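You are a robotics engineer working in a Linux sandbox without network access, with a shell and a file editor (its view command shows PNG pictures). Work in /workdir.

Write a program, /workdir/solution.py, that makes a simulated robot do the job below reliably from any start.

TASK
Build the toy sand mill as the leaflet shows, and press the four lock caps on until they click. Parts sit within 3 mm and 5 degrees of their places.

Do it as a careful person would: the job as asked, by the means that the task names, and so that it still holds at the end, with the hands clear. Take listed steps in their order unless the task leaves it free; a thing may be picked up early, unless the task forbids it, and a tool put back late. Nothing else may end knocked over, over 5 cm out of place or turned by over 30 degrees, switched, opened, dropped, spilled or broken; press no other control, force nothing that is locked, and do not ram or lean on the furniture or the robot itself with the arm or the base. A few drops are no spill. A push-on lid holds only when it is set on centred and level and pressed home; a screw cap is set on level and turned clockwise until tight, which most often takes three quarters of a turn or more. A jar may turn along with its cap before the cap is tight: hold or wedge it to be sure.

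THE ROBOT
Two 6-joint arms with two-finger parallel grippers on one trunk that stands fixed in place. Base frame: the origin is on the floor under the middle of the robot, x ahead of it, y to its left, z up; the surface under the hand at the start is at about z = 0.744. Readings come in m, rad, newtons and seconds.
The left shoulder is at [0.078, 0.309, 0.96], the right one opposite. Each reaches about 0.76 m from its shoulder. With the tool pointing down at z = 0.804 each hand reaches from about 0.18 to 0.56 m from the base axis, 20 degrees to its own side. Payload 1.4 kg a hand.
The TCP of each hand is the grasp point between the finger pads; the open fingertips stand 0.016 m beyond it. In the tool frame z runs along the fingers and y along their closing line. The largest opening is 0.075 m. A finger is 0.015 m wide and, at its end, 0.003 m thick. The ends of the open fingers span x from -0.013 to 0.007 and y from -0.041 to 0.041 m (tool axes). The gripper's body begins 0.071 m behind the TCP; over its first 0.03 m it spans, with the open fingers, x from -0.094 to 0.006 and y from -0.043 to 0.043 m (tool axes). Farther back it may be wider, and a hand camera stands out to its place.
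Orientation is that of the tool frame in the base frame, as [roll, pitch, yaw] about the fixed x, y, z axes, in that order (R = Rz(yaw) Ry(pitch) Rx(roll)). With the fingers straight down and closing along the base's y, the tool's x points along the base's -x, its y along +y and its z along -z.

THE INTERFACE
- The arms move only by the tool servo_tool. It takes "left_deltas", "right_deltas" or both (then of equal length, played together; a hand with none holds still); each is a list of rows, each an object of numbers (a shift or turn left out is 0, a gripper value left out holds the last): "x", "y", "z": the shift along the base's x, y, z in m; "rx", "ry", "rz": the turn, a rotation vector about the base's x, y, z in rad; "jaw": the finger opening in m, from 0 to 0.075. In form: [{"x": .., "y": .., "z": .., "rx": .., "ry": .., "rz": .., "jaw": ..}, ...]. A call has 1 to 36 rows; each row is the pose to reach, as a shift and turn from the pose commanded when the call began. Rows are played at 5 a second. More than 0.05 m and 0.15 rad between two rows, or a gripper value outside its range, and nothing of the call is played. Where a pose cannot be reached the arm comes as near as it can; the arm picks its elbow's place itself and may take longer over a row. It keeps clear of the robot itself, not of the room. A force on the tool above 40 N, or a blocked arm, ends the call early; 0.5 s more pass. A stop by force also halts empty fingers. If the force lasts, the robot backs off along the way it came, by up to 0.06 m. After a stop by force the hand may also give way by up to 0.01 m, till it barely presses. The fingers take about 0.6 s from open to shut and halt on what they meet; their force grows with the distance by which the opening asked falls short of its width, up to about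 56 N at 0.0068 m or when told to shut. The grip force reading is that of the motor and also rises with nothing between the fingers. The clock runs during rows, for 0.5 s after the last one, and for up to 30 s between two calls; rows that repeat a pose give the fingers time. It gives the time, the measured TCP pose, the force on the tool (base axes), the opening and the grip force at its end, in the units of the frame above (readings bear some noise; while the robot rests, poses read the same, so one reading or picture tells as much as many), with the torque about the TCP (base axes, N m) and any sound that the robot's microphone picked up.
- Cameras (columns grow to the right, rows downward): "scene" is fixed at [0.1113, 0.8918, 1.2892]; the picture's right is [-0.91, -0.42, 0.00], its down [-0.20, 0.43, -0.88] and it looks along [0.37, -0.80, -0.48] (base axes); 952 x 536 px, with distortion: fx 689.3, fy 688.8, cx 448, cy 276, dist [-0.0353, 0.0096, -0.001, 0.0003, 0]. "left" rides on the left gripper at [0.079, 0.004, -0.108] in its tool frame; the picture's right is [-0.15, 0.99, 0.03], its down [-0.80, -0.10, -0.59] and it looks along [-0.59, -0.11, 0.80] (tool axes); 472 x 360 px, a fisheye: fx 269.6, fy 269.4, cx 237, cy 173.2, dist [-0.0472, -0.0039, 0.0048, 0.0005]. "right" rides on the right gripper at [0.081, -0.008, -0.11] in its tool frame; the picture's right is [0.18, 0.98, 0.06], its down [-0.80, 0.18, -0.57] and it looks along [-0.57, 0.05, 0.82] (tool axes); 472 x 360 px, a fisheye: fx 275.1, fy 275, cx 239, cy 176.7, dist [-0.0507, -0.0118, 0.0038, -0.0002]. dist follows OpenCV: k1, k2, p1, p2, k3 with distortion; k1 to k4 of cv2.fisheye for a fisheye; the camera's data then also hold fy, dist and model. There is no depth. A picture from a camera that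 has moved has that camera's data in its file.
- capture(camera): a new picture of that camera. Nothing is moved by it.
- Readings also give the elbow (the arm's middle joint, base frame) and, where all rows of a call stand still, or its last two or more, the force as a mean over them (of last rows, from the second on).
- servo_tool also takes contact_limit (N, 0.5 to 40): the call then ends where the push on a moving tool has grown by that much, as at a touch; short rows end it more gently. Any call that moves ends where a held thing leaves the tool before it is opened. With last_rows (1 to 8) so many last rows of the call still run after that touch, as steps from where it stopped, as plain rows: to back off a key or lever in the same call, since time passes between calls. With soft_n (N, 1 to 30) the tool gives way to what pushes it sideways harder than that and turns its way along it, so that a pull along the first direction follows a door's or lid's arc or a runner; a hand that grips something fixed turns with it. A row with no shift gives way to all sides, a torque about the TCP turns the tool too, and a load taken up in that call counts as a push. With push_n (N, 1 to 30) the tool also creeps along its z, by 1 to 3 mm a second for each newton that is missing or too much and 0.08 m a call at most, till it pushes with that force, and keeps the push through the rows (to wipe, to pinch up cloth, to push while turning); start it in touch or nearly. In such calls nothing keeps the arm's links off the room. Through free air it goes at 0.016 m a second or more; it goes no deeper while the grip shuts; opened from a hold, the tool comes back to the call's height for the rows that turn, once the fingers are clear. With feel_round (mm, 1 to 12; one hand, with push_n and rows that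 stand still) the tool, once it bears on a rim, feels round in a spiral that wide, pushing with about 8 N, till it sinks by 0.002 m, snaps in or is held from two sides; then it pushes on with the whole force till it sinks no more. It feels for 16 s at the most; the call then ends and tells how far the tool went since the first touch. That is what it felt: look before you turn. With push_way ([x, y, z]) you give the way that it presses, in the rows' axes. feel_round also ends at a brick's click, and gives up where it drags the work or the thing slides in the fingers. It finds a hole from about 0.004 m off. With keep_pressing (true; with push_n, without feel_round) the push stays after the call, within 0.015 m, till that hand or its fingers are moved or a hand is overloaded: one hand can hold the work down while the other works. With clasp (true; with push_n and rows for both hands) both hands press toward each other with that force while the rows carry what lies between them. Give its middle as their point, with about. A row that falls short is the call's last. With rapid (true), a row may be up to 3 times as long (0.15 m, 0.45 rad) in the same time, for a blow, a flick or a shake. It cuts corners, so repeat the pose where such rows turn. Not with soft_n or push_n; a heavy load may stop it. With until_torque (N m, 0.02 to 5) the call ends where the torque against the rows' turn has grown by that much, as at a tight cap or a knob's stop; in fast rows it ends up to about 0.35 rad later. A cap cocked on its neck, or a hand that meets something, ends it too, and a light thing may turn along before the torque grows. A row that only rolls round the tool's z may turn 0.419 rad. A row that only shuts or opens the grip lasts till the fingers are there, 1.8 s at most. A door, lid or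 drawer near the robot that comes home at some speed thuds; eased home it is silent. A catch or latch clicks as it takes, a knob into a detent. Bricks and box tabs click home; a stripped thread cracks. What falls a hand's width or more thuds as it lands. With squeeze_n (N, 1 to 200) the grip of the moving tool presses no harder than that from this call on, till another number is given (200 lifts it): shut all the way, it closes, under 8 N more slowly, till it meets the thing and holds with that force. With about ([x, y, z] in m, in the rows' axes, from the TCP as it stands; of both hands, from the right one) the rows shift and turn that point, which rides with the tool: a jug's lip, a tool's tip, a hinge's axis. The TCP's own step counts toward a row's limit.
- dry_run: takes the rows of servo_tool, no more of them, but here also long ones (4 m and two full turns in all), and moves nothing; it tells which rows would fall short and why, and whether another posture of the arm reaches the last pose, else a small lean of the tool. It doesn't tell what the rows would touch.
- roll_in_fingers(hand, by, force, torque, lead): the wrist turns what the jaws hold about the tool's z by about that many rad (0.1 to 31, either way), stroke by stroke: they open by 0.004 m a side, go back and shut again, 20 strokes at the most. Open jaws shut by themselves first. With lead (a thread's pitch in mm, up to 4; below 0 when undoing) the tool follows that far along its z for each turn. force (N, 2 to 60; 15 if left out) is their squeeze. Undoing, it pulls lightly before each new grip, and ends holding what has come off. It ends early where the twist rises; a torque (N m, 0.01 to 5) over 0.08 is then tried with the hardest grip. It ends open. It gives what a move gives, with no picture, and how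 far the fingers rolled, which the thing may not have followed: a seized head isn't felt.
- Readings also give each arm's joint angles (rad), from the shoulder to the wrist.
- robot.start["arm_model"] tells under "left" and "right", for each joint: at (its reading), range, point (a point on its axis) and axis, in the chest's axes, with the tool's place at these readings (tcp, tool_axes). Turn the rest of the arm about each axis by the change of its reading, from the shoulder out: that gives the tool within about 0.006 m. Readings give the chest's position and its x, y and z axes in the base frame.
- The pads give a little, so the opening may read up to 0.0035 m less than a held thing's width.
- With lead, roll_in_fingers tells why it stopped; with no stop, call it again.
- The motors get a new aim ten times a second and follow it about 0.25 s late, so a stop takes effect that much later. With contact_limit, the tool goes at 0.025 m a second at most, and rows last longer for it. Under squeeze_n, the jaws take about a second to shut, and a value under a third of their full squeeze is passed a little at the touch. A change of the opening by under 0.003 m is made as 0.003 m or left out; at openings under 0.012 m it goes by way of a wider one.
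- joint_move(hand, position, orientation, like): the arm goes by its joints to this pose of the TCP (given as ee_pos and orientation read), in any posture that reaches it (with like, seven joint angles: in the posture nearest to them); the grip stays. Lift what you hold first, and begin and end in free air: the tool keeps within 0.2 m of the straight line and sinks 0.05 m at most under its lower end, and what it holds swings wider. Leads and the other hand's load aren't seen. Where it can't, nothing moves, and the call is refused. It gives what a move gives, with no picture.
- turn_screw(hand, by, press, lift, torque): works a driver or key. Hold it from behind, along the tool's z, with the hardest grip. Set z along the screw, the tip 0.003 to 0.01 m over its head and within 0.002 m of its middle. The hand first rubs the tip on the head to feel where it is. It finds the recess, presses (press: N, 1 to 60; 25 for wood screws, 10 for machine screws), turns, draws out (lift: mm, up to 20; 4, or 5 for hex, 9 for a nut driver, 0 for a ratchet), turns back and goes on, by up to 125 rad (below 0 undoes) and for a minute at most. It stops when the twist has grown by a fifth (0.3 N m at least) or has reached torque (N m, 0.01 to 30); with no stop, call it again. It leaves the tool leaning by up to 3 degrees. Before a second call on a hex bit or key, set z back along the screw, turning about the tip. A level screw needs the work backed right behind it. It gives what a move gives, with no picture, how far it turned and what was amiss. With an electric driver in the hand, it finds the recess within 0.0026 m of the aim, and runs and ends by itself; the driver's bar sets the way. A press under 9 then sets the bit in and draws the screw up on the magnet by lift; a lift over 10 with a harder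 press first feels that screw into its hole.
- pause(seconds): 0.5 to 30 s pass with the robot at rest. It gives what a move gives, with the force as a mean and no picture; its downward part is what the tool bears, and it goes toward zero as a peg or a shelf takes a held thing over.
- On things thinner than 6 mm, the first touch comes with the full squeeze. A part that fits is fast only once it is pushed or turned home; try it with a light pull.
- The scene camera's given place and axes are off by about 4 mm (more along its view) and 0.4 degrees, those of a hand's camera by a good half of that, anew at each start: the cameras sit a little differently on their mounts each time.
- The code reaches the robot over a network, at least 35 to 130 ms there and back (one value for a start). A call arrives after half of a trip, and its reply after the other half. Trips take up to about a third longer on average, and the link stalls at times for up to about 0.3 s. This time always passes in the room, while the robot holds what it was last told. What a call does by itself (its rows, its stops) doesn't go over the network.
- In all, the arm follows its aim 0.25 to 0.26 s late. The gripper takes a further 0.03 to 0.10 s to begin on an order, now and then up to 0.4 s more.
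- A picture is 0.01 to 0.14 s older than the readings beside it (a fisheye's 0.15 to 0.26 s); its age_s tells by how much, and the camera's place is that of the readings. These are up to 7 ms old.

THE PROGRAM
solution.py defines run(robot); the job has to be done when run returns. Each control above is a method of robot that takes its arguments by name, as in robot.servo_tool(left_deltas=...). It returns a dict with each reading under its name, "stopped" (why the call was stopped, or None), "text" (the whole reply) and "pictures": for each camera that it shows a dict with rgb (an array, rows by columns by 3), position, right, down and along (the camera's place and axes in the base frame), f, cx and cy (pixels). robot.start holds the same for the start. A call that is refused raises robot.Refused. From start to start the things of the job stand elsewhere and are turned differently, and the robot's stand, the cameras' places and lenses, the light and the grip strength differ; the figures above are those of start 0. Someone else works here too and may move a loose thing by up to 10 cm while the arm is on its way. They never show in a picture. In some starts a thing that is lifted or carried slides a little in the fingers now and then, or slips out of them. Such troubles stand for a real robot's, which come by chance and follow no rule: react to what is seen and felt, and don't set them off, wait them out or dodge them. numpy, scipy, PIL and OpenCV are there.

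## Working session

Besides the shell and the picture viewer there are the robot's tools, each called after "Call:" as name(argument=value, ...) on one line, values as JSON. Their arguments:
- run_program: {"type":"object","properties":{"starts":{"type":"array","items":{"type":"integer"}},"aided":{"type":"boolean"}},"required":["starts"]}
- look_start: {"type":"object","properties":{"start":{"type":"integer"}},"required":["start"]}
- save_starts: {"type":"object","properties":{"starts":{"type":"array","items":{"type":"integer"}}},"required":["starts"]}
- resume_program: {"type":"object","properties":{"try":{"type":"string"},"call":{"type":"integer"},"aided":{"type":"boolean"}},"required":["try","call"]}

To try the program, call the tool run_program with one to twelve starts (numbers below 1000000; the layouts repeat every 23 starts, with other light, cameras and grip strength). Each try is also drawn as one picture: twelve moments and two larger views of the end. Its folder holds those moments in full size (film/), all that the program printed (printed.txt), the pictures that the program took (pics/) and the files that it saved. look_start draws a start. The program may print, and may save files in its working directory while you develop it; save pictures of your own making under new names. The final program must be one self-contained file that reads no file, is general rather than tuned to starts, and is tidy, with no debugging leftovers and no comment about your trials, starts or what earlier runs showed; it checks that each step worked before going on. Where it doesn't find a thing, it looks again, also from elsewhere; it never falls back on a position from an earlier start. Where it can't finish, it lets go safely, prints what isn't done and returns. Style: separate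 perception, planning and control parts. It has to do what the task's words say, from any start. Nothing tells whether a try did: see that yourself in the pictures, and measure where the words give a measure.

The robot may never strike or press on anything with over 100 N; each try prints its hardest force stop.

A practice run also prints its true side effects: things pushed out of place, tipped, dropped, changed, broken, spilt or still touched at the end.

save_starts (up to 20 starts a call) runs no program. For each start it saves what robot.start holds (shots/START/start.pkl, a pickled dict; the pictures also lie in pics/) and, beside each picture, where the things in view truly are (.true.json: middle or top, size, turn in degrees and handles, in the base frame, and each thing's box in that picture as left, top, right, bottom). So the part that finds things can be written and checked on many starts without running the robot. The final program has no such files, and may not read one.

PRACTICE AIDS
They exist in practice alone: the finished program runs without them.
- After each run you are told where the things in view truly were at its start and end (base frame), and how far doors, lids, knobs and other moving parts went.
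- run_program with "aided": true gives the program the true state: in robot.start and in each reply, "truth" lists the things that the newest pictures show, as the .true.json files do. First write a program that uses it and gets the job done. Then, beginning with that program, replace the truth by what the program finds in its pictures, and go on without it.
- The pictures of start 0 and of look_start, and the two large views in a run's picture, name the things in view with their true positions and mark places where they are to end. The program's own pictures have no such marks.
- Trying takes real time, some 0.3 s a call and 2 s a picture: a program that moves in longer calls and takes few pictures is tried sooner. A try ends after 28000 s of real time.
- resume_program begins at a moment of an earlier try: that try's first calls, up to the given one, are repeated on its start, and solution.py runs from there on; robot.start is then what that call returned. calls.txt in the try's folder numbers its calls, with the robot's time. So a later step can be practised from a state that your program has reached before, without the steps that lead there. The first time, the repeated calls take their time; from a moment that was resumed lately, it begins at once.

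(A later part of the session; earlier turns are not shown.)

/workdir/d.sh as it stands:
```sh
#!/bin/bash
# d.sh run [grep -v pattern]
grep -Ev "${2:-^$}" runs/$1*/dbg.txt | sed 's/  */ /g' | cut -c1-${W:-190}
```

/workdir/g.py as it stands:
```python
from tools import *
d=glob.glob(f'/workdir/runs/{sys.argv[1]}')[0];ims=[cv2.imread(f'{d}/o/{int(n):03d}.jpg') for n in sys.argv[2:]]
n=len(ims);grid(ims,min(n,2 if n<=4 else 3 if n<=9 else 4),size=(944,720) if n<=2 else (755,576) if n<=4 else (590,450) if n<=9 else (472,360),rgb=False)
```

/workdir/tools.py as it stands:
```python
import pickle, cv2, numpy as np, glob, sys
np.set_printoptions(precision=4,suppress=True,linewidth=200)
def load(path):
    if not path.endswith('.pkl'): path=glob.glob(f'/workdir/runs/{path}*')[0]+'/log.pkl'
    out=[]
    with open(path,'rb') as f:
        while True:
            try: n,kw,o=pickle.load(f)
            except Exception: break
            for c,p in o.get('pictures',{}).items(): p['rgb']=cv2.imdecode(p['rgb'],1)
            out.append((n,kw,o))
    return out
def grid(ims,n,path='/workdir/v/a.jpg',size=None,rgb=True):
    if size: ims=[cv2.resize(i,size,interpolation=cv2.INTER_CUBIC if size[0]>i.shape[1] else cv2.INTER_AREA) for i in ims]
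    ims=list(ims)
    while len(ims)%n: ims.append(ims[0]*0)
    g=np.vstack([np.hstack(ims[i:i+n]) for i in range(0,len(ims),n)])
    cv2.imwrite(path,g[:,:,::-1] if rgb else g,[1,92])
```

Call:
run_program(starts=[4,6,7,3,9,2], aided=true)

```text
start 4: the program ran to its end; ended at 733 s after 354 calls; force stops 0; side effects: mill cap2 is still touched; picture: runs/009_start4/film.png
truly, at the start (base frame, m): mill base middle [0.535, 0.224, 0.762], turned -175.0 degrees; short side frame middle [0.531, 0.437, 0.784], turned -56.0 degrees; short side frame middle [0.281, 0.247, 0.784], turned -21.0 degrees; big paddle wheel middle [0.232, 0.501, 0.784], turned -25.0 degrees; tall side frame middle [0.452, 0.602, 0.798], turned 90.0 degrees; tall side frame middle [0.315, 0.463, 0.798], turned -58.0 degrees; small paddle wheel middle [0.42, 0.488, 0.775], turned -66.0 degrees; top deck middle [0.616, -0.013, 0.76], turned 137.0 degrees; sand hopper middle [0.266, -0.141, 0.776], turned -131.0 degrees; hopper sieve middle [0.398, 0.013, 0.761], turned -65.0 degrees; lock cap middle [0.435, -0.272, 0.758], turned -35.0 degrees; lock cap middle [0.358, 0.175, 0.758], turned 102.0 degrees; lock cap middle [0.279, -0.031, 0.758], turned 144.0 degrees; lock cap middle [0.346, 0.112, 0.758], turned 16.0 degrees
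truly, at the end (base frame, m): mill base middle [0.535, 0.223, 0.762], turned -175.0 degrees; short side frame middle [0.532, 0.257, 0.795], turned 5.0 degrees; short side frame middle [0.538, 0.19, 0.795], turned 5.0 degrees; big paddle wheel middle [0.535, 0.225, 0.802], turned 5.0 degrees; tall side frame middle [0.078, 0.449, 0.97], turned 83.0 degrees; tall side frame middle [0.538, 0.19, 0.865], turned 5.0 degrees; small paddle wheel middle [0.537, 0.225, 0.856], turned 173.0 degrees; top deck middle [0.113, 0.458, 1.012], turned -97.0 degrees; hopper sieve middle [0.398, 0.013, 0.761], turned -65.0 degrees; lock cap middle [0.435, -0.272, 0.758], turned -35.0 degrees; lock cap middle [0.358, 0.175, 0.758], turned 102.0 degrees; lock cap middle [0.084, 0.499, 1.004], turned -64.0 degrees; lock cap middle [0.346, 0.112, 0.758], turned 16.0 degrees
Setback: the tall side frame isn't where it was

start 6: the program ran to its end; ended at 890 s after 569 calls; force stops 0; side effects: none; picture: runs/009_start6/film.png
truly, at the start (base frame, m): mill base middle [0.379, 0.051, 0.762], turned -69.0 degrees; short side frame middle [0.526, 0.27, 0.784], turned 114.0 degrees; short side frame middle [0.441, 0.329, 0.784], turned -109.0 degrees; big paddle wheel middle [0.229, 0.439, 0.784], turned 34.0 degrees; tall side frame middle [0.567, 0.419, 0.799], turned 38.0 degrees; tall side frame middle [0.38, 0.272, 0.799], turned 106.0 degrees; small paddle wheel middle [0.246, 0.329, 0.775], turned 99.0 degrees; top deck middle [0.556, 0.006, 0.76], turned 17.0 degrees; sand hopper middle [0.334, -0.116, 0.777], turned 128.0 degrees; hopper sieve middle [0.361, -0.354, 0.761], turned 140.0 degrees; lock cap middle [0.421, -0.087, 0.758], turned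 -34.0 degrees; lock cap middle [0.405, -0.159, 0.758], turned -109.0 degrees; lock cap middle [0.246, -0.083, 0.758], turned 165.0 degrees; lock cap middle [0.265, 0.014, 0.758], turned 178.0 degrees; leaflet middle [0.731, 0.15, 0.882], turned -85.0 degrees
truly, at the end (base frame, m): mill base middle [0.378, 0.051, 0.762], turned -69.0 degrees; short side frame middle [0.345, 0.038, 0.796], turned 111.0 degrees; short side frame middle [0.411, 0.064, 0.796], turned 111.0 degrees; big paddle wheel middle [0.378, 0.051, 0.803], turned -68.0 degrees; tall side frame middle [0.345, 0.039, 0.867], turned -69.0 degrees; tall side frame middle [0.411, 0.064, 0.867], turned 111.0 degrees; small paddle wheel middle [0.378, 0.052, 0.87], turned -69.0 degrees; top deck middle [0.377, 0.051, 0.912], turned -69.0 degrees; sand hopper middle [0.377, 0.051, 0.936], turned 153.0 degrees; hopper sieve middle [0.361, -0.354, 0.761], turned 140.0 degrees; lock cap middle [0.425, 0.028, 0.916], turned -50.0 degrees; lock cap middle [0.331, 0.075, 0.916], turned -56.0 degrees; lock cap middle [0.359, 0.002, 0.916], turned -166.0 degrees; lock cap middle [0.396, 0.1, 0.916], turned -179.0 degrees
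Setback: the small paddle wheel doesn't sit right
Setback: the sand hopper doesn't sit right
Setback: the sand hopper doesn't sit right
Setback: the sand hopper doesn't sit right
Setback: the sand hopper doesn't sit right
Setback: the sand hopper doesn't sit right
Setback: the sand hopper doesn't sit right
Setback: the sand hopper doesn't sit right
Setback: the sand hopper doesn't sit right
Setback: the sand hopper doesn't sit right

start 7: the program ran to its end; ended at 835 s after 475 calls; force stops 0; side effects: none; picture: runs/009_start7/film.png
truly, at the start (base frame, m): mill base middle [0.444, 0.314, 0.759], turned 161.0 degrees; short side frame middle [0.273, 0.261, 0.78], turned 122.0 degrees; short side frame middle [0.292, 0.773, 0.78], turned 163.0 degrees; big paddle wheel middle [0.411, 0.675, 0.78], turned -86.0 degrees; tall side frame middle [0.427, 0.547, 0.794], turned -88.0 degrees; tall side frame middle [0.536, 0.519, 0.794], turned -84.0 degrees; small paddle wheel middle [0.293, 0.499, 0.771], turned -139.0 degrees; top deck middle [0.579, 0.14, 0.757], turned -123.0 degrees; sand hopper middle [0.504, -0.026, 0.773], turned 154.0 degrees; hopper sieve middle [0.357, -0.174, 0.758], turned 83.0 degrees; lock cap middle [0.296, 0.158, 0.754], turned -130.0 degrees; lock cap middle [0.426, -0.054, 0.754], turned -96.0 degrees; lock cap middle [0.616, 0.015, 0.754], turned -8.0 degrees; lock cap middle [0.313, 0.057, 0.754], turned 99.0 degrees
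truly, at the end (base frame, m): mill base middle [0.445, 0.314, 0.759], turned 160.0 degrees; short side frame middle [0.434, 0.282, 0.791], turned 160.0 degrees; short side frame middle [0.456, 0.345, 0.791], turned 161.0 degrees; big paddle wheel middle [0.446, 0.313, 0.797], turned 161.0 degrees; tall side frame middle [0.434, 0.282, 0.859], turned 160.0 degrees; tall side frame middle [0.457, 0.345, 0.859], turned 161.0 degrees; small paddle wheel middle [0.446, 0.313, 0.862], turned 161.0 degrees; top deck middle [0.445, 0.314, 0.902], turned -19.0 degrees; sand hopper middle [0.445, 0.315, 0.924], turned -150.0 degrees; hopper sieve middle [0.444, 0.315, 0.955], turned 135.0 degrees; lock cap middle [0.421, 0.358, 0.906], turned -70.0 degrees; lock cap middle [0.492, 0.333, 0.906], turned 24.0 degrees; lock cap middle [0.399, 0.294, 0.906], turned 29.0 degrees; lock cap middle [0.47, 0.269, 0.906], turned 130.0 degrees
Setback: the sand hopper doesn't sit right
Setback: the hopper sieve doesn't sit right
Setback: the hopper sieve isn't where it was

start 3: the program ran to its end; ended at 904 s after 621 calls; force stops 0; side effects: none; picture: runs/009_start3/film.png
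truly, at the start (base frame, m): mill base middle [0.451, 0.073, 0.758], turned -79.0 degrees; short side frame middle [0.595, 0.223, 0.781], turned 10.0 degrees; short side frame middle [0.472, 0.27, 0.781], turned -94.0 degrees; big paddle wheel middle [0.36, -0.291, 0.78], turned 81.0 degrees; tall side frame middle [0.434, 0.299, 0.795], turned -98.0 degrees; tall side frame middle [0.498, 0.503, 0.795], turned -172.0 degrees; small paddle wheel middle [0.488, -0.335, 0.771], turned -164.0 degrees; top deck middle [0.487, -0.114, 0.756], turned -45.0 degrees; sand hopper middle [0.336, 0.256, 0.773], turned 23.0 degrees; hopper sieve middle [0.303, -0.1, 0.757], turned 22.0 degrees; lock cap middle [0.255, 0.098, 0.754], turned 51.0 degrees; lock cap middle [0.301, -0.227, 0.754], turned 147.0 degrees; lock cap middle [0.286, 0.007, 0.754], turned -34.0 degrees; lock cap middle [0.268, -0.284, 0.754], turned 4.0 degrees
truly, at the end (base frame, m): mill base middle [0.452, 0.073, 0.758], turned -79.0 degrees; short side frame middle [0.417, 0.066, 0.792], turned -79.0 degrees; short side frame middle [0.486, 0.079, 0.792], turned -79.0 degrees; big paddle wheel middle [0.452, 0.073, 0.799], turned 101.0 degrees; tall side frame middle [0.486, 0.08, 0.864], turned 101.0 degrees; tall side frame middle [0.417, 0.067, 0.864], turned 101.0 degrees; small paddle wheel middle [0.45, 0.073, 0.867], turned 101.0 degrees; top deck middle [0.451, 0.074, 0.909], turned -79.0 degrees; sand hopper middle [0.45, 0.074, 0.933], turned 74.0 degrees; hopper sieve middle [0.303, -0.1, 0.757], turned 22.0 degrees; lock cap middle [0.479, 0.118, 0.913], turned 94.0 degrees; lock cap middle [0.493, 0.041, 0.913], turned 128.0 degrees; lock cap middle [0.424, 0.028, 0.913], turned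 -26.0 degrees; lock cap middle [0.409, 0.105, 0.913], turned 38.0 degrees
Setback: the sand hopper doesn't sit right
Setback: the sand hopper doesn't sit right
Setback: the sand hopper doesn't sit right
Setback: the sand hopper doesn't sit right
Setback: the sand hopper doesn't sit right
Setback: the sand hopper doesn't sit right
Setback: the sand hopper doesn't sit right
Setback: the sand hopper doesn't sit right
Setback: the sand hopper doesn't sit right

start 9: the program ran to its end; ended at 803 s after 403 calls; force stops 0; side effects: mill cap2 is still touched; picture: runs/009_start9/film.png
truly, at the start (base frame, m): mill base middle [0.503, 0.052, 0.753], turned 11.0 degrees; short side frame middle [0.649, 0.346, 0.775], turned 77.0 degrees; short side frame middle [0.316, 0.229, 0.775], turned -105.0 degrees; big paddle wheel middle [0.363, -0.165, 0.774], turned 160.0 degrees; tall side frame middle [0.473, 0.321, 0.789], turned -89.0 degrees; tall side frame middle [0.6, 0.386, 0.789], turned 62.0 degrees; small paddle wheel middle [0.548, 0.579, 0.766], turned -178.0 degrees; top deck middle [0.57, -0.244, 0.751], turned -114.0 degrees; sand hopper middle [0.362, 0.531, 0.767], turned 175.0 degrees; hopper sieve middle [0.659, -0.032, 0.752], turned 72.0 degrees; lock cap middle [0.322, -0.264, 0.749], turned 164.0 degrees; lock cap middle [0.483, -0.135, 0.749], turned 13.0 degrees; lock cap middle [0.3, -0.026, 0.749], turned 9.0 degrees; lock cap middle [0.569, -0.158, 0.749], turned 37.0 degrees
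truly, at the end (base frame, m): mill base middle [0.507, 0.053, 0.753], turned 12.0 degrees; short side frame middle [0.514, 0.02, 0.786], turned 12.0 degrees; short side frame middle [0.5, 0.087, 0.786], turned 12.0 degrees; big paddle wheel middle [0.507, 0.053, 0.793], turned -168.0 degrees; tall side frame middle [0.097, 0.458, 0.962], turned -51.0 degrees; tall side frame middle [0.514, 0.02, 0.855], turned 11.0 degrees; small paddle wheel middle [0.514, 0.06, 0.846], turned -175.0 degrees; top deck middle [0.126, 0.492, 0.995], turned -51.0 degrees; sand hopper middle [0.362, 0.531, 0.767], turned 175.0 degrees; hopper sieve middle [0.659, -0.032, 0.752], turned 72.0 degrees; lock cap middle [0.322, -0.264, 0.749], turned 164.0 degrees; lock cap middle [0.483, -0.135, 0.749], turned 13.0 degrees; lock cap middle [0.075, 0.503, 0.997], turned -170.0 degrees; lock cap middle [0.569, -0.158, 0.749], turned 37.0 degrees
Setback: the lock cap doesn't sit right
Setback: the tall side frame isn't where it was

start 2: the program ran to its end; ended at 740 s after 449 calls; force stops 0; side effects: none; picture: runs/009_start2/film.png
truly, at the start (base frame, m): mill base middle [0.564, 0.124, 0.748], turned -64.0 degrees; short side frame middle [0.552, 0.365, 0.771], turned 81.0 degrees; short side frame middle [0.658, 0.406, 0.771], turned -107.0 degrees; big paddle wheel middle [0.331, -0.16, 0.771], turned -75.0 degrees; tall side frame middle [0.473, 0.367, 0.785], turned -59.0 degrees; tall side frame middle [0.304, 0.343, 0.785], turned 52.0 degrees; small paddle wheel middle [0.387, 0.201, 0.762], turned -14.0 degrees; top deck middle [0.529, -0.191, 0.747], turned 130.0 degrees; sand hopper middle [0.41, 0.482, 0.763], turned 97.0 degrees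; hopper sieve middle [0.364, -0.026, 0.747], turned 163.0 degrees; lock cap middle [0.666, -0.074, 0.744], turned -110.0 degrees; lock cap middle [0.521, -0.096, 0.744], turned -17.0 degrees; lock cap middle [0.394, 0.033, 0.744], turned -109.0 degrees; lock cap middle [0.369, 0.069, 0.744], turned 83.0 degrees
truly, at the end (base frame, m): mill base middle [0.532, 0.128, 0.748], turned -51.0 degrees; short side frame middle [0.505, 0.106, 0.783], turned -51.0 degrees; short side frame middle [0.559, 0.15, 0.783], turned 129.0 degrees; big paddle wheel middle [0.533, 0.129, 0.789], turned -51.0 degrees; tall side frame middle [0.505, 0.106, 0.854], turned -51.0 degrees; tall side frame middle [0.559, 0.15, 0.854], turned -52.0 degrees; small paddle wheel middle [0.533, 0.128, 0.856], turned -51.0 degrees; top deck middle [0.532, 0.128, 0.899], turned 129.0 degrees; sand hopper middle [0.41, 0.482, 0.763], turned 97.0 degrees; hopper sieve middle [0.364, -0.026, 0.747], turned 163.0 degrees; lock cap middle [0.664, 0.031, 0.744], turned 113.0 degrees; lock cap middle [0.48, 0.137, 0.902], turned -83.0 degrees; lock cap middle [0.584, -0.17, 0.745], turned -120.0 degrees
Setback: the short side frame doesn't sit right
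Setback: the short side frame has moved
Setback: the short side frame or its seat has shifted
Setback: the tall side frame doesn't sit right
Setback: the tall side frame has moved
Setback: the tall side frame or its seat has shifted
Setback: stopped in row 10 (left hand): the held thing left the tool; the commanded pose is now the measured one
Setback: stopped in row 13 (left hand): the held thing left the tool; the commanded pose is now the measured one
Setback: the lock cap or its seat has shifted
Setback: the lock cap isn't where it was
```

```bash
cd /workdir; for s in 4 6 7 3 9 2; do tail -1 runs/009_start$s/dbg.txt; done; ./d.sh 009_start7 'pic |settle|seen|in hand' | sed -n '/MOVE deck/,$p'
```

```text
END wall 936 cpu 69
END wall 1307 cpu 48
END wall 1214 cpu 58
END wall 1370 cpu 50
END wall 1109 cpu 76
END wall 1000 cpu 51
MOVE deck left tilt 20 width 46 final cost 0.3 [579.5 144.7 746.5] -> [444.9 318.5 893.2] call 164 wall 342 cpu 16
 gap 44.3 of 46.1
 in [ 0.1 -0.1 -1.2 -6.6 -3.2 1.1] [ 1.6 -0.9 0.4]
 push 4 [ 0.1 -0.2 -0. -5.8 -5.8 1.7] [ 0.2 -0.6 0.9]
 RESULT [ 0.3 1.2 -1.6 -3.8 -1.7 -3136.9] [1.6 0.8]
 TRUTH [ -0. 0. 159.6] z [149.4 170.9] yaw 1.0 tilt 0 base [0.445, 0.314, 0.759] 160.0
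MOVE cap left tilt 20 width 18 final cost 0.6 [312.9 61.6 746.3] -> [468.5 274.5 898.2] call 190 wall 396 cpu 19
 gap 16.4 of 17.7
 in [ -0.3 -0.4 -1.4 12.4 -11.8 40.5] [-1.6 0.4 -0.7]
 push 6 [ -0.3 -0.4 -1.3 11.7 -12.2 39.7] [-2.3 0.3 3. ]
 !! 211 ['heard: snap']
 push 14 [ -0.4 -0.3 0.1 11.4 -13.1 41.4] [ 0.1 -0.1 5.5]
 push 22 [ -0.9 -0.2 0.5 10.8 -11.6 41.2] [-1.7 0.2 5.3]
 push 30 [ -0.9 -0.6 0.9 10.8 -12. 39.5] [-1.3 -0.1 7.4]
 push 36 [ -0.8 -0.3 0.7 10.8 -12. 40.7] [0.7 0.5 7.9]
 RESULT [ 70.7 -24.3 -0.4 -0.1 2.1 -43.4] [0.5 0.1]
 TRUTH [-39.4 33.6 163.8] z [155.6 171.9] yaw -30.0 tilt 0 base [0.445, 0.314, 0.759] 160.0
MOVE cap left tilt 20 width 18 final cost 0.7 [426.4 -50.3 746.3] -> [492. 337.6 898.1] call 218 wall 479 cpu 21
 gap 16.7 of 17.7
 in [ -0.3 0.3 -5.6 -13.3 -7.5 -21.9] [-4.2 -0.4 1.9]
 push 6 [ 1.8 0.2 -0.9 -13.8 -17.6 -21.4] [-1.1 -1.4 3.3]
 push 14 [ 1.9 -0. -0.3 -12.9 -17.9 -21.7] [-0.5 -0.7 7.2]
 !! 239 ['heard: snap']
 push 22 [ 1.9 -0. 0.7 -14.5 -18.6 -21.2] [-1.9 -0.2 3.9]
 push 30 [ 1.5 -0.2 0.9 -13.7 -18.1 -21.1] [-0.2 -0.3 9.6]
 push 36 [ 1.3 -0.2 1.2 -14.8 -17.4 -20.9] [-2.3 0.3 5.7]
 RESULT [ 70.1 -24.6 -0.2 18.5 18.1 20.6] [0.4 1.5]
 TRUTH [-38.6 -34.7 163.8] z [155.6 172. ] yaw 44.0 tilt 0 base [0.445, 0.314, 0.759] 160.0
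MOVE cap left tilt 10 width 18 final cost 0.8 [295.7 161.9 746.5] -> [420.7 362.7 898.2] call 245 wall 572 cpu 23
 gap 16.4 of 17.7
 in [ -0. 0.2 -6.2 1.2 -1.8 -64.4] [-3.9 -1. 3.8]
 push 6 [ 1.7 0.4 -1.7 1.2 -6.5 -64.1] [-2. 0.1 0.6]
 push 14 [ 1.4 0.4 -1. 0.6 -5.9 -64. ] [-0.4 0.1 7.3]
 !! 268 ['heard: snap']
 push 22 [ 1.2 0.5 0.1 -0.7 -6.1 -62.3] [-0.3 -0.4 8.4]
 push 30 [ 1. 0.5 0.4 -1.6 -6.9 -62.3] [-1.1 0.2 6.5]
 push 36 [ 1. 0.4 0.5 -2.6 -7.4 -62.4] [-1.7 -0.2 8.5]
 RESULT [-70.9 24.8 -0.6 -1.8 6.7 60.7] [0.3 0.4]
 TRUTH [ 38.5 -33.9 163.9] z [155.7 172.1] yaw -50.0 tilt 0 base [0.445, 0.314, 0.759] 160.0
MOVE cap left tilt 38 width 18 final cost 1.7 [616.2 19.3 746.4] -> [398.7 298.9 898.7] call 274 wall 664 cpu 25
 gap 16.1 of 17.7
 in [ 0.3 -0.1 -1.1 -5.8 -25. 7.4] [-2. 0.3 0.7]
 push 6 [ 0.4 0.1 -0.9 -5.5 -25.3 7.6] [-0.1 0.4 2.1]
 !! 296 ['heard: snap']
 push 14 [ 0.7 0.2 1. -5.3 -27.2 7.6] [-0.9 0. 4.6]
 push 22 [ 0.8 0.2 1.2 -5.3 -27.2 6.4] [-1.5 -0.3 5.7]
 push 30 [ 0.7 0.5 1.4 -5.2 -28.5 8.1] [-1.8 -0.2 8. ]
 push 36 [ 0.9 0.2 1.8 -5. -30.1 7.9] [-2.6 0.3 9.1]
 RESULT [-70.4 25.2 -0.4 5.5 23.8 -9.6] [0.6 1.4]
 TRUTH [ 37.6 34.4 163.9] z [155.7 172.1] yaw 49.0 tilt 0 base [0.445, 0.314, 0.759] 160.0
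MOVE hopper left tilt 20 width 2 final cost 0.2 [505. -21.9 746.6] -> [445. 318.3 902.7] call 303 wall 757 cpu 27
 gap 5.0 of 2.1
 in [ -0.1 0.3 -0.9 10.7 -9.9 -55.9] [-1.1 0.6 -0.2]
 push 3 [ 1. 1.2 1.2 13.4 -16. -55.2] [1.5 0.2 1. ]
 RESULT [-0.5 -1. -3.6 -3.7 -0.4 57. ] [2.6 0.2]
 TRUTH [ -1.3 0.6 183.5] z [155.8 210.1] yaw 54.0 tilt 0 base [0.445, 0.314, 0.759] 160.0
SETBACK the sand hopper doesn't sit right
MOVE hopper left tilt 20 width 2 final cost 0.0 [444.4 316.8 900.6] -> [445.1 318.2 902.7] call 331 wall 824 cpu 28
 gap 0.9 of 2.1
 in [ 0.4 -1.4 -0.5 7.6 -38.8 -12. ] [-1.7 1.2 -0.9]
 push 3 [ 1.5 -1. 0.8 9.6 -42.7 -11.7] [ 1.3 -0.2 -0.1]
 RESULT [-1.3 0.7 -3.5 -5.8 10.3 10.2] [2.5 0.7]
 TRUTH [ -0. 0. 182.5] z [155.8 210.2] yaw 50.0 tilt 0 base [0.445, 0.314, 0.759] 160.0
MOVE sieve left tilt 20 width 15 final cost 0.2 [ 357.9 -169.8 746.7] -> [444.1 318.3 944.6] call 359 wall 907 cpu 30
 gap 13.3 of 15.2
 in [ 0.2 0.1 0.2 31.1 -22.4 -2.8] [-2.1 -0.8 -0.3]
 push 3 [ 0.7 0.1 2.4 32.2 -30.2 -4.1] [-1.3 1. -1.3]
 regain sieve
 RESULT [ -2.7 1.6 2.9 1.5 38.6 -100.1] [7.1 2.2]
 TRUTH [ 1. 0.4 214.3] z [203. 225.6] yaw -21.0 tilt 0 base [0.445, 0.314, 0.759] 160.0
SETBACK the hopper sieve doesn't sit right
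MOVE sieve left tilt 20 width 15 final cost 0.0 [442.2 318.8 950.9] -> [444. 318.4 944.1] call 397 wall 1007 cpu 35
 gap 13.3 of 15.2
 in [ 0. 0.2 -1.2 -5.6 -24.7 -103.3] [-1.6 1. -0.9]
 push 3 [ 0.2 0.1 -1.1 -4.7 -24.8 -103.2] [-0.7 0.2 -0.2]
 regain sieve
SETBACK the hopper sieve isn't where it was
 searched [('sieve', False, array([443.3, 318.4, 944.6]), np.float64(1.0))]
NOT DONE
END wall 1214 cpu 58
```

```bash
cd /workdir && ./d.sh 009_start4 'settle|in hand' | sed -n '/MOVE cap/,$p' | head -34; ./d.sh 009_start9 'settle|in hand' | sed -n '/MOVE cap/,$p' | head -52
```

```text
MOVE cap left tilt 30 width 18 final cost 0.6 [279.1 -29.6 747.8] -> [569.4 260. 902.1] call 244 wall 498 cpu 27
 pic 104 left cap 35/1.00
 pic 105 left cap 40/1.00
 seen [ -0.3 -0.6 -0.9 -4.5 2.4 -10.5]
 gap 17.1 of 18.0
 pic 106 left cap 33/1.00
 pic 107 scene cap 8/0.88
 pic 108 left cap 33/0.94 base 6/1.00 tall 15/1.00
 pic 109 scene cap 9/1.00 base 69/0.97 tall 99/0.92
 pic 110 left cap 33/1.00 base 9/1.00 tall 32/0.72
 pic 111 scene cap 9/1.00 base 69/0.97 tall 97/0.93
 seen [-0.5 0.7 0.4 12.6 6. 16.7]
 in [ 0.6 0. -1.1 4.9 -15.4 25.7] [-3.1 1.1 0.7]
 push 6 [ -0.2 -0.3 -0.5 4.8 -12.9 23.8] [-0.1 0. 3. ]
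 !! 262 ['heard: snap']
 push 14 [-1.7 0.5 1.4 6.1 -9.7 24.7] [-1.7 -0.4 5.7]
 push 22 [-3. 0.8 1.8 5.9 -6.6 24.8] [-0.7 0.5 5.7]
 push 30 [-4.1 1.1 2.3 5.8 -5.9 24.9] [-3.4 0.3 6.2]
 regain tall
 pic 112 left cap 35/1.00 base 10/0.91 tall 50/0.00
 pic 113 scene cap 9/1.00 base 69/0.98 tall 89/0.79
SETBACK the tall side frame isn't where it was
 pic 114 left tall 0/0.00
 pic 115 scene tall 0/0.00
 pic 116 left tall 0/0.00
 pic 117 scene tall 0/0.00
 pic 118 left tall 0/0.00
 pic 119 left tall 0/0.00
 pic 120 right tall 0/0.00
 pic 121 right tall 0/0.00
 pic 122 right tall 0/0.00
 pic 123 left tall 0/0.00
 pic 124 left tall 0/0.00
 pic 125 left tall 0/0.00
MOVE cap left tilt 30 width 18 final cost 0.8 [305.4 -21.9 742.9] -> [541.2 99.4 896.9] call 267 wall 549 cpu 23
 pic 112 left cap 35/1.00
 pic 113 left cap 39/1.00
 seen [ 0.4 -2.1 -0.3 -2.3 -5. -4.3]
 gap 16.6 of 17.9
 pic 114 left cap 29/1.00
 pic 115 scene cap 0/0.00
 pic 116 left cap 29/0.90 base 21/1.00 tall 36/0.86
 pic 117 scene cap 0/0.00 base 17/1.00 tall 0/0.00
 pic 118 left cap 29/0.89 base 28/0.96 tall 38/0.81
 pic 119 scene cap 0/0.00 base 16/1.00 tall 0/0.00
 seen [ -0.3 -0.5 -0. -15.4 -2.4 31.7]
 in [ -0.6 0.6 -5.7 -6.2 -5.8 -11.2] [-1.7 0.9 1.6]
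 !! 292 ['heard: snap']
 push 6 [ -0.1 -0.1 0. -9.8 -12.2 -11.3] [-3.2 1.7 -0.1]
 push 14 [ -0.7 -0.1 0.6 -9.9 -12. -11.3] [-1.3 0.3 5.6]
 push 22 [ -2. 0.4 1. -10.4 -10.4 -11.3] [-4.8 2.2 2.1]
 push 30 [ -2.7 0.2 1.3 -9.1 -9. -11.7] [-0.9 0.8 6.9]
 push 36 [ -2.8 0.9 1.6 -8.8 -9.3 -11.4] [ 1.3 -1.3 8.6]
 pic 120 left cap 27/1.00 base 18/1.00 tall 20/0.80
 pic 121 scene cap 0/0.00 base 19/1.00 tall 0/0.00
 RESULT [ 2. 0.2 -1.8 5.8 8.1 11.3] [2.9 0.6]
 TRUTH [ 37.6 35.5 165.1] z [157. 173.2] yaw 64.0 tilt 0 base [0.507, 0.053, 0.753] 12.0
SETBACK the lock cap doesn't sit right
MOVE cap left tilt 30 width 18 final cost 2.6 [543. 99.4 894.6] -> [541.2 99. 896.8] call 300 wall 651 cpu 29
 pic 122 left cap 35/1.00
 pic 123 left cap 39/0.92
 seen [ 2. -1.2 1.5 -18.1 -18.2 0.1]
 gap 16.2 of 17.9
 pic 124 left cap 33/0.97
 pic 125 scene cap 0/0.00
 regain tall
 pic 126 left cap 33/0.97 base 22/1.00 tall 11/0.00
 pic 127 scene cap 0/0.00 base 17/1.00 tall 0/0.00
SETBACK the tall side frame isn't where it was
 pic 128 left tall 0/0.00
 pic 129 scene tall 0/0.00
 pic 130 right tall 0/0.00
 pic 131 scene tall 0/0.00
 pic 132 right tall 0/0.00
 pic 133 left tall 0/0.00
 pic 134 left tall 0/0.00
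 pic 135 left tall 0/0.00
 pic 136 left tall 0/0.00
 pic 137 left tall 0/0.00
 pic 138 right tall 0/0.00
 pic 139 right tall 0/0.00
 pic 140 right tall 0/0.00
 pic 141 right tall 0/0.00
 pic 142 left tall 0/0.00
 pic 143 left tall 0/0.00
 pic 144 left tall 0/0.00
```

```bash
cd /workdir && ./d.sh 009_start2 'settle|pic ' | head -190
```

```text
missing [] scale 1.0153
MOVE short left tilt 10 width 10 final cost 0.7 [548. 361. 737.9] -> [528.2 105.3 749.4] call 24 wall 52 cpu 7
 seen [ 1.3 -2.2 -0.8 1.2 -7.6 -1.3]
 gap 9.2 of 9.6
 in hand [-0.8 0.6 -1.8 -3. -4. 5.3] gap 9.2
 seen [ 1. -0.6 1.8 6.8 -6.7 4.8]
 seen [-0.3 0.1 -1.3 13.1 -0.4 5.4]
 in [ -2.2 0.3 -14.4 14.4 5.6 5. ] [-5.4 2. 5.5]
 push 5 [ -1.9 -0. -14.8 14.4 7. 4.5] [-4.9 2.2 1.7]
 seen [ 1. -0.5 -1.5 12.3 -6.9 9.1]
 seen [ 1.4 -0.6 3.8 11.8 -6.8 -6.8]
 seen [-0.2 -0. -0.3 15.7 0.8 -3.4]
 in [ 1. -0.6 -0.2 9.7 -10.2 -4. ] [-2.8 1.3 2.2]
 push 5 [ 1.5 -1. 0.1 8.4 -10.4 -4.3] [-3.7 1.9 0.4]
 RESULT [-0.5 0.5 0.4 6.1 10.2 1.4] [0.8 0.7]
 TRUTH [ -0.5 -34.8 46.2] z [11.8 80.7] yaw 0.0 tilt 0 base [0.564, 0.124, 0.748] -64.0
MOVE short left tilt 30 width 19 final cost 3.9 [654.1 401.5 737. ] -> [590.9 135.7 748.4] call 78 wall 160 cpu 11
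 seen [-1.4 -1.2 -3.2 -0.2 5. 2.5]
 gap 18.4 of 18.8
 in hand [ -4.1 0.3 -1.6 -3.9 -9.7 -13.9] gap 18.4
 seen [ 4.8 -0.5 2. -1.3 -18.6 -3.9]
 seen [ 1.1 1.2 -1.9 3.9 -4.9 -5.1]
 seen [ 0.3 -0.2 -2. -2.4 1.3 -0.5]
 in [-1.3 -0. 0.3 -2.1 -4.2 1.4] [-4.5 0. 0.9]
 push 5 [-1.1 0.1 0.1 -1.1 -4.5 1.6] [ 0.7 -0.3 4.5]
 RESULT [ 0.5 0. 0.3 35.2 -63.1 7.2] [0.6 4.2]
 TRUTH [ 0.1 31.6 46.1] z [10.8 81.4] yaw 0.0 tilt 5 base [0.555, 0.124, 0.748] -60.0
SETBACK the short side frame doesn't sit right
MOVE short left tilt 20 width 10 final cost 0.5 [583.3 136.3 748.3] -> [582.8 136.2 748. ] call 114 wall 226 cpu 13
SETBACK the short side frame has moved
MOVE short left tilt 20 width 10 final cost 0.5 [574.3 137.9 747.8] -> [582.8 136.3 748. ] call 116 wall 232 cpu 13
 seen [ -0.9 -1.9 -1.1 2.1 -2.4 -10.8]
 gap 9.0 of 9.7
 in hand [ 0.1 -0.1 -1.6 0.6 -6.2 0.3] gap 9.0
SETBACK the short side frame or its seat has shifted
MOVE short left tilt 19 width 10 final cost 0.2 [580.5 137. 783.8] -> [575.2 138. 748.3] call 130 wall 254 cpu 14
 seen [ 0.5 -0.9 0.3 2.7 -3.8 -1.4]
 in [ 0.8 -0.8 -2.6 1.7 -12.9 -10.8] [-3.8 1.6 2.3]
 push 5 [ 0.5 -1.1 -3.4 1. -11.8 -11.3] [ 0.3 -0.8 4.7]
 push 10 [ 0.9 -1.3 -2.9 0.3 -12.5 -11.3] [-3.9 0.9 4.1]
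 RESULT [-0.8 1.1 1.5 8.1 5.3 7.7] [2. 0.7]
 TRUTH [-0.1 34. 46.1] z [10.8 80.4] yaw 1.0 tilt 0 base [0.551, 0.123, 0.748] -57.0
MOVE big left tilt 20 width 33 final cost 1.1 [ 325.9 -163.1 771.7] -> [546.3 119.5 791.2] call 146 wall 291 cpu 15
 seen [-1.9 -1.6 -2.9 0.6 1.5 1.1]
 gap 32.5 of 32.9
 in hand [ 0.4 0. -1.3 -0.7 6.9 -9.6] gap 32.5
 seen [ 0.4 1.6 3.2 10.8 -2.7 -5.6]
 seen [ 0.5 -1.2 3.5 -4.2 -2. -7.6]
 seen [-0.3 0.7 -0.3 5.9 4.6 -2.1]
 in [-0. 0.1 -1.4 -1.9 -7.5 6.8] [-1.8 0.5 1.3]
 push 3 [ 0.8 -0.3 -1.2 -1.7 -10.4 5.9] [-2.8 0.5 1.4]
 RESULT [ -1.5 0.6 2.2 187. 127.3 -5.7] [1.9 0.7]
 TRUTH [ 1.6 -1.1 52. ] z [10.8 94.2] yaw 0.0 tilt 15 base [0.551, 0.123, 0.748] -57.0
MOVE tall left tilt 20 width 10 final cost 0.3 [469.7 363.7 737.2] -> [517.5 100. 806. ] call 184 wall 356 cpu 17
 seen [-0.3 -1.2 -2.7 -1.2 0.7 -2.8]
 gap 9.0 of 9.7
 in hand [ 0.2 -0.2 -1.1 2.2 -8.4 5.2] gap 9.0
 seen [-1. -1.4 -0.4 -3.3 6.2 10.9]
 seen [ 0.4 -0.1 -0.3 3.5 -0.8 3.1]
 in [ 0.4 0.3 -1.3 -3.3 -15.7 4.1] [-1.6 0.4 0.4]
 push 5 [ 0.5 -0.2 -0.1 -3.3 -15.6 4.1] [-0.8 0. 3.1]
 RESULT [ -0.4 0.9 0.4 2.5 -7.1 -3139.3] [0.7 0.3]
 TRUTH [ -0.4 -34.8 115.8] z [ 66.7 163.9] yaw 0.0 tilt 0 base [0.551, 0.123, 0.748] -57.0
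MOVE tall left tilt 20 width 10 final cost 1.8 [300.5 339.9 737. ] -> [575.6 138.1 806. ] call 211 wall 407 cpu 19
 seen [-0.5 0.6 -3.7 -0.2 -5.5 4.7]
 gap 9.0 of 9.7
 in hand [-0.7 0.4 -0.3 -1.2 -4.6 -6.3] gap 9.0
 seen [ 2.1 -0.7 1. 5.8 -12. -14.3]
 seen [-0.5 0.3 2.1 11.1 -2.5 0.2]
 in [-1.3 0.3 -4.4 8.2 -7.9 1.3] [-2.8 0.8 0.5]
 push 5 [ -0.2 -0.3 0. 7. -13.9 -0.3] [ 1.3 -0.1 -1. ]
 regain tall
 RESULT [ -3.4 -1.1 2.8 -210.9 -122.1 3127.2] [2.7 9. ]
 TRUTH [ 0.3 22. 115.7] z [ 66.7 165.8] yaw 0.0 tilt 10 base [0.551, 0.123, 0.748] -57.0
SETBACK the tall side frame doesn't sit right
MOVE tall left tilt 30 width 19 final cost 2.7 [573.2 135.7 807.6] -> [574.8 136.4 805.4] call 243 wall 480 cpu 22
 regain tall
SETBACK the tall side frame has moved
MOVE tall left tilt 20 width 19 final cost 2.8 [565.5 142. 801.2] -> [574.7 136.4 805.4] call 245 wall 491 cpu 23
 seen [-1.6 1.5 -3.7 5.2 7. 5.8]
 gap 18.4 of 18.9
 in hand [ 3.5 -0.2 -4. 3.7 22. -10.6] gap 18.4
SETBACK the tall side frame or its seat has shifted
MOVE tall left tilt 19 width 19 final cost 0.0 [571.1 138.4 839.4] -> [558.5 144.9 805.4] call 260 wall 516 cpu 24
 seen [-0.5 -0.1 -2. -3.3 1.8 8.9]
 in [ -2.8 0.6 -11.5 -2.7 0.5 3.9] [-3.6 0.4 2.6]
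 push 5 [ -2.6 0.4 -12. -3.1 4.2 4.4] [0. 0.6 5. ]
 seen [ 1.1 0.3 1.2 -4.6 -6.3 7.5]
 seen [-0.3 0.7 -0.9 -4.7 -0.2 8.6]
 in [-0.5 0.8 -8.4 -7.5 -7.4 12.2] [-3.2 0.9 2.3]
 push 5 [ 5.2 -0.7 0.4 -14.3 -28.3 10.5] [ 0.3 -0.1 1.7]
 RESULT [ -1. 0.3 -0.4 10.7 -1.1 3140.3] [1. 0.7]
 TRUTH [ -0.1 34.2 115.8] z [ 66.7 163.8] yaw -1.0 tilt 0 base [0.532, 0.128, 0.748] -51.0
MOVE small left tilt 20 width 33 final cost 1.2 [383.9 197.1 762. ] -> [527.7 123.9 857. ] call 284 wall 566 cpu 26
 seen [ 1.1 -1.6 -2.5 2.7 5.7 -2.4]
 gap 32.3 of 32.9
 in hand [ 0.1 -0.1 -1. 4.3 14.6 2.6] gap 32.1
 seen [-0.3 0.3 0.5 4.8 -2. 0.1]
 in [ -0.8 -0.3 -0.4 -2.9 -19.2 5.1] [-2. 0.7 -0.2]
 push 3 [ -1.1 -0.6 -0.6 -3.2 -18.2 3.3] [-2.6 0.8 1.1]
 RESULT [ 1.5 0.5 0.2 10.1 14.6 -2. ] [1.5 0.4]
 TRUTH [ 1.2 1.5 118.8] z [ 93.2 144.3] yaw -1.0 tilt 1 base [0.532, 0.128, 0.748] -51.0
MOVE deck right tilt 45 width 48 final cost 1.9 [ 523.9 -195.4 737. ] -> [528.1 123.9 889.9] call 307 wall 619 cpu 28
 seen [ 0.5 1. -0.9 1.4 -3.6 3. ]
 gap 47.4 of 48.1
 in hand [ 0.1 0.3 -0.4 -0.1 3.1 2.8] gap 47.4
 seen [ 1.1 -0. -0.5 -7. 6.8 2.8]
 in [ 0.6 -0.2 1.4 10.9 -4.7 -1.3] [-3.8 -4.4 0.9]
 push 4 [-0.6 -1.3 0.5 3.8 -1.6 -0.7] [-0.8 -0.7 2.6]
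 RESULT [ 0.9 1.3 -1.4 -5.9 -8.1 3. ] [1.9 0.6]
 TRUTH [ 0. 0. 159.9] z [149.1 169.8] yaw 0.0 tilt 0 base [0.532, 0.128, 0.748] -51.0
MOVE cap left tilt 20 width 19 final cost 0.4 [389.7 29.4 737.3] -> [476.7 133.8 896. ] call 332 wall 673 cpu 30
 seen [ 1.2 -0.8 -2.2 0.5 1.2 6.8]
 gap 17.0 of 18.5
 in hand [ -0.4 -0.1 -0.4 -3.2 -21. -3.4] gap 17.0
 seen [ -1.2 0.5 0.5 13.9 5.5 -30.7]
 seen [ 0.3 0. 0.7 11.4 8.1 -33.5]
 in [ -0.4 0.2 -5. 7.2 1.6 -32.4] [-3. 1.7 1.9]
 push 6 [ 0.5 -0.3 -1. 7. -1.9 -33.8] [1.6 0.2 3.7]
 push 14 [ 0.7 -0.5 -0.2 6.8 -2. -33.8] [ 2.6 -1.2 6.5]
 !! 358 ['heard: snap']
 push 22 [ 0.6 -0.6 1.6 5.6 -1.9 -34.1] [-1.4 0.6 3.5]
 push 30 [ 0.6 -0.8 2. 5. -3.5 -34.2] [-1.1 0.6 8.6]
 push 36 [ 0.6 -0.7 2.2 4.6 -4.8 -34.2] [-0.6 0.5 9.3]
 RESULT [-0.2 0.1 -0.5 -6.4 -3.2 32.8] [0.5 0.4]
 TRUTH [-39. -34.1 162.8] z [155. 170.6] yaw -32.0 tilt 0 base [0.532, 0.128, 0.748] -51.0
MOVE cap left tilt 30 width 19 final cost 0.9 [365.2 65.5 737. ] -> [579.6 115. 895.4] call 364 wall 776 cpu 34
 seen [ 0.3 -0.3 -2.3 0.7 1.1 1.5]
 gap 17.0 of 18.5
 in hand [ -0.2 0. -0.2 -0. -41.5 -0.2] gap 17.0
 !! 374 ['heard: thud', 'stopped in row 10 (left hand): the held thing left the tool; the commanded pose is now the measured one']
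SETBACK stopped in row 10 (left hand): the held thing left the tool; the commanded pose is now the measured one
 searched [('cap', True, array([ 583.6, -178.4, 736.9]), np.float64(1.0))]
MOVE cap left tilt 30 width 19 final cost 1.2 [ 516.3 -101.2 736.9] -> [579.7 114.7 895.3] call 378 wall 799 cpu 37
 seen [ 0.5 -2. 1.6 -2.1 -2.2 -7.3]
 gap 17.0 of 18.5
 in hand [ 0. 0. 0.4 -0. -12.1 0.5] gap 17.0
 !! 389 ['stopped in row 13 (left hand): the held thing left the tool; the commanded pose is now the measured one']
SETBACK stopped in row 13 (left hand): the held thing left the tool; the commanded pose is now the measured one
 searched [('cap', True, array([359.3, 13.4, 736.9]), np.float64(1.0))]
MOVE cap left tilt 30 width 19 final cost 1.0 [359.3 13.4 736.9] -> [579.6 114.6 895.3] call 396 wall 829 cpu 40
 seen [ 0.1 -0.4 -1. -2.7 2. 11.2]
 gap 17.2 of 18.5
 in hand [ 2. -1.1 -0.8 16.9 -41.9 -9.4] gap 17.2
SETBACK the lock cap or its seat has shifted
MOVE cap left tilt 28 width 18 relay cost 3.2 [572.5 113.6 933.1] -> [440. 280. 736.9] call 408 wall 857 cpu 43
MOVE cap left tilt 30 width 19 final cost 1.0 [439.8 283.8 736.9] -> [579.6 114.3 895.3] call 414 wall 877 cpu 45
 seen [ 0.3 0.8 -0.7 -2.1 -1. 4.6]
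 gap 16.7 of 18.5
 in hand [ 4.7 -0.3 -3.3 2.8 -21. -4.9] gap 16.7
 regain tall
 seen [10.9 -3.7 -0.3 57. 16.4 27.1]
 regain cap
SETBACK the lock cap isn't where it was
 !! 442 ['heard: thud']
 searched [('cap', True, array([660. , 25.6, 737. ]), np.float64(1.0))]
NOT DONE
END wall 1000 cpu 51
```

View /workdir/runs/009_start2/film.png

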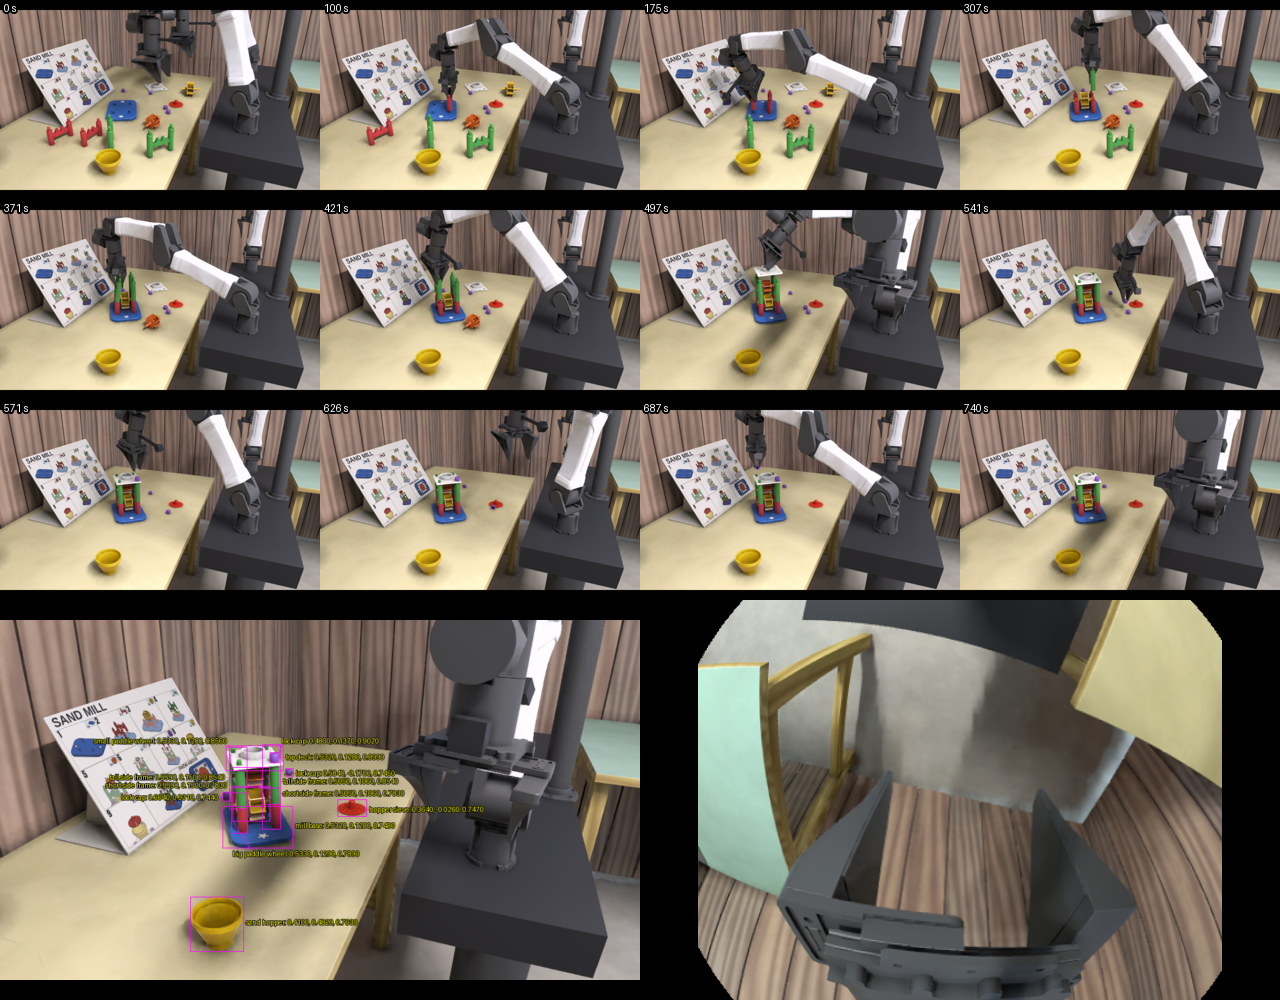

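```bash
cd /workdir && ./d.sh 009_start2 'settle|scene|push' | sed -n '/call 364/,$p' | cut -c1-100 | head -70
```

```text
MOVE cap left tilt 30 width 19 final cost 0.9 [365.2 65.5 737. ] -> [579.6 115. 895.4] call 364 wall
 pic 150 left cap 33/1.00
 pic 151 left cap 38/1.00
 seen [ 0.3 -0.3 -2.3 0.7 1.1 1.5]
 gap 17.0 of 18.5
 pic 152 left cap 29/1.00
 in hand [ -0.2 0. -0.2 -0. -41.5 -0.2] gap 17.0
 !! 374 ['heard: thud', 'stopped in row 10 (left hand): the held thing left the tool; the commanded 
SETBACK stopped in row 10 (left hand): the held thing left the tool; the commanded pose is now the m
 pic 154 left cap 8/1.00
 searched [('cap', True, array([ 583.6, -178.4, 736.9]), np.float64(1.0))]
MOVE cap left tilt 30 width 19 final cost 1.2 [ 516.3 -101.2 736.9] -> [579.7 114.7 895.3] call 378 
 pic 156 left cap 33/1.00
 pic 157 left cap 38/1.00
 seen [ 0.5 -2. 1.6 -2.1 -2.2 -7.3]
 gap 17.0 of 18.5
 pic 158 left cap 21/1.00
 in hand [ 0. 0. 0.4 -0. -12.1 0.5] gap 17.0
 !! 389 ['stopped in row 13 (left hand): the held thing left the tool; the commanded pose is now the
SETBACK stopped in row 13 (left hand): the held thing left the tool; the commanded pose is now the m
 pic 160 left cap 0/0.00
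 pic 162 left cap 11/1.00
 searched [('cap', True, array([359.3, 13.4, 736.9]), np.float64(1.0))]
MOVE cap left tilt 30 width 19 final cost 1.0 [359.3 13.4 736.9] -> [579.6 114.6 895.3] call 396 wal
 pic 164 left cap 33/0.82
 pic 165 left cap 38/0.55
 seen [ 0.1 -0.4 -1. -2.7 2. 11.2]
 gap 17.2 of 18.5
 pic 166 left cap 34/0.68
 in hand [ 2. -1.1 -0.8 16.9 -41.9 -9.4] gap 17.2
 pic 168 left cap 35/0.77 base 0/0.00 tall 30/0.00
SETBACK the lock cap or its seat has shifted
MOVE cap left tilt 28 width 18 relay cost 3.2 [572.5 113.6 933.1] -> [440. 280. 736.9] call 408 wall
 pic 170 left cap 34/0.91
MOVE cap left tilt 30 width 19 final cost 1.0 [439.8 283.8 736.9] -> [579.6 114.3 895.3] call 414 wa
 pic 171 left cap 33/0.70
 pic 172 left cap 38/0.63
 seen [ 0.3 0.8 -0.7 -2.1 -1. 4.6]
 gap 16.7 of 18.5
 pic 173 left cap 32/0.91
 in hand [ 4.7 -0.3 -3.3 2.8 -21. -4.9] gap 16.7
 pic 175 left cap 39/0.92 base 0/0.00 tall 32/0.00
 regain tall
 pic 177 left cap 40/0.75 base 3/1.00 tall 7/0.04
 seen [10.9 -3.7 -0.3 57. 16.4 27.1]
 regain cap
 pic 179 left cap 0/0.00 base 0/0.00 tall 0/0.00
SETBACK the lock cap isn't where it was
 !! 442 ['heard: thud']
 pic 181 right cap 12/1.00
 searched [('cap', True, array([660. , 25.6, 737. ]), np.float64(1.0))]
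NOT DONE
END wall 1000 cpu 51
```

```bash
cd /workdir && cat > gc.py <<'EOF'
from tools import *
# cropped overlays: gc.py run n n n
d=glob.glob(f'/workdir/runs/{sys.argv[1]}')[0];ims=[cv2.imread(f'{d}/o/{int(n):03d}.jpg')[110:410,280:660] for n in sys.argv[2:]]
for im,n in zip(ims,sys.argv[2:]): cv2.putText(im,n,(5,20),0,0.6,(255,255,255),2)
grid(ims,min(len(ims),4),rgb=False)
EOF
mv gc.py gz.py; python3 gz.py 009_start2 151 152 157 158 164 165 166 168 172 173 175 177
```

```text
(no output)
```

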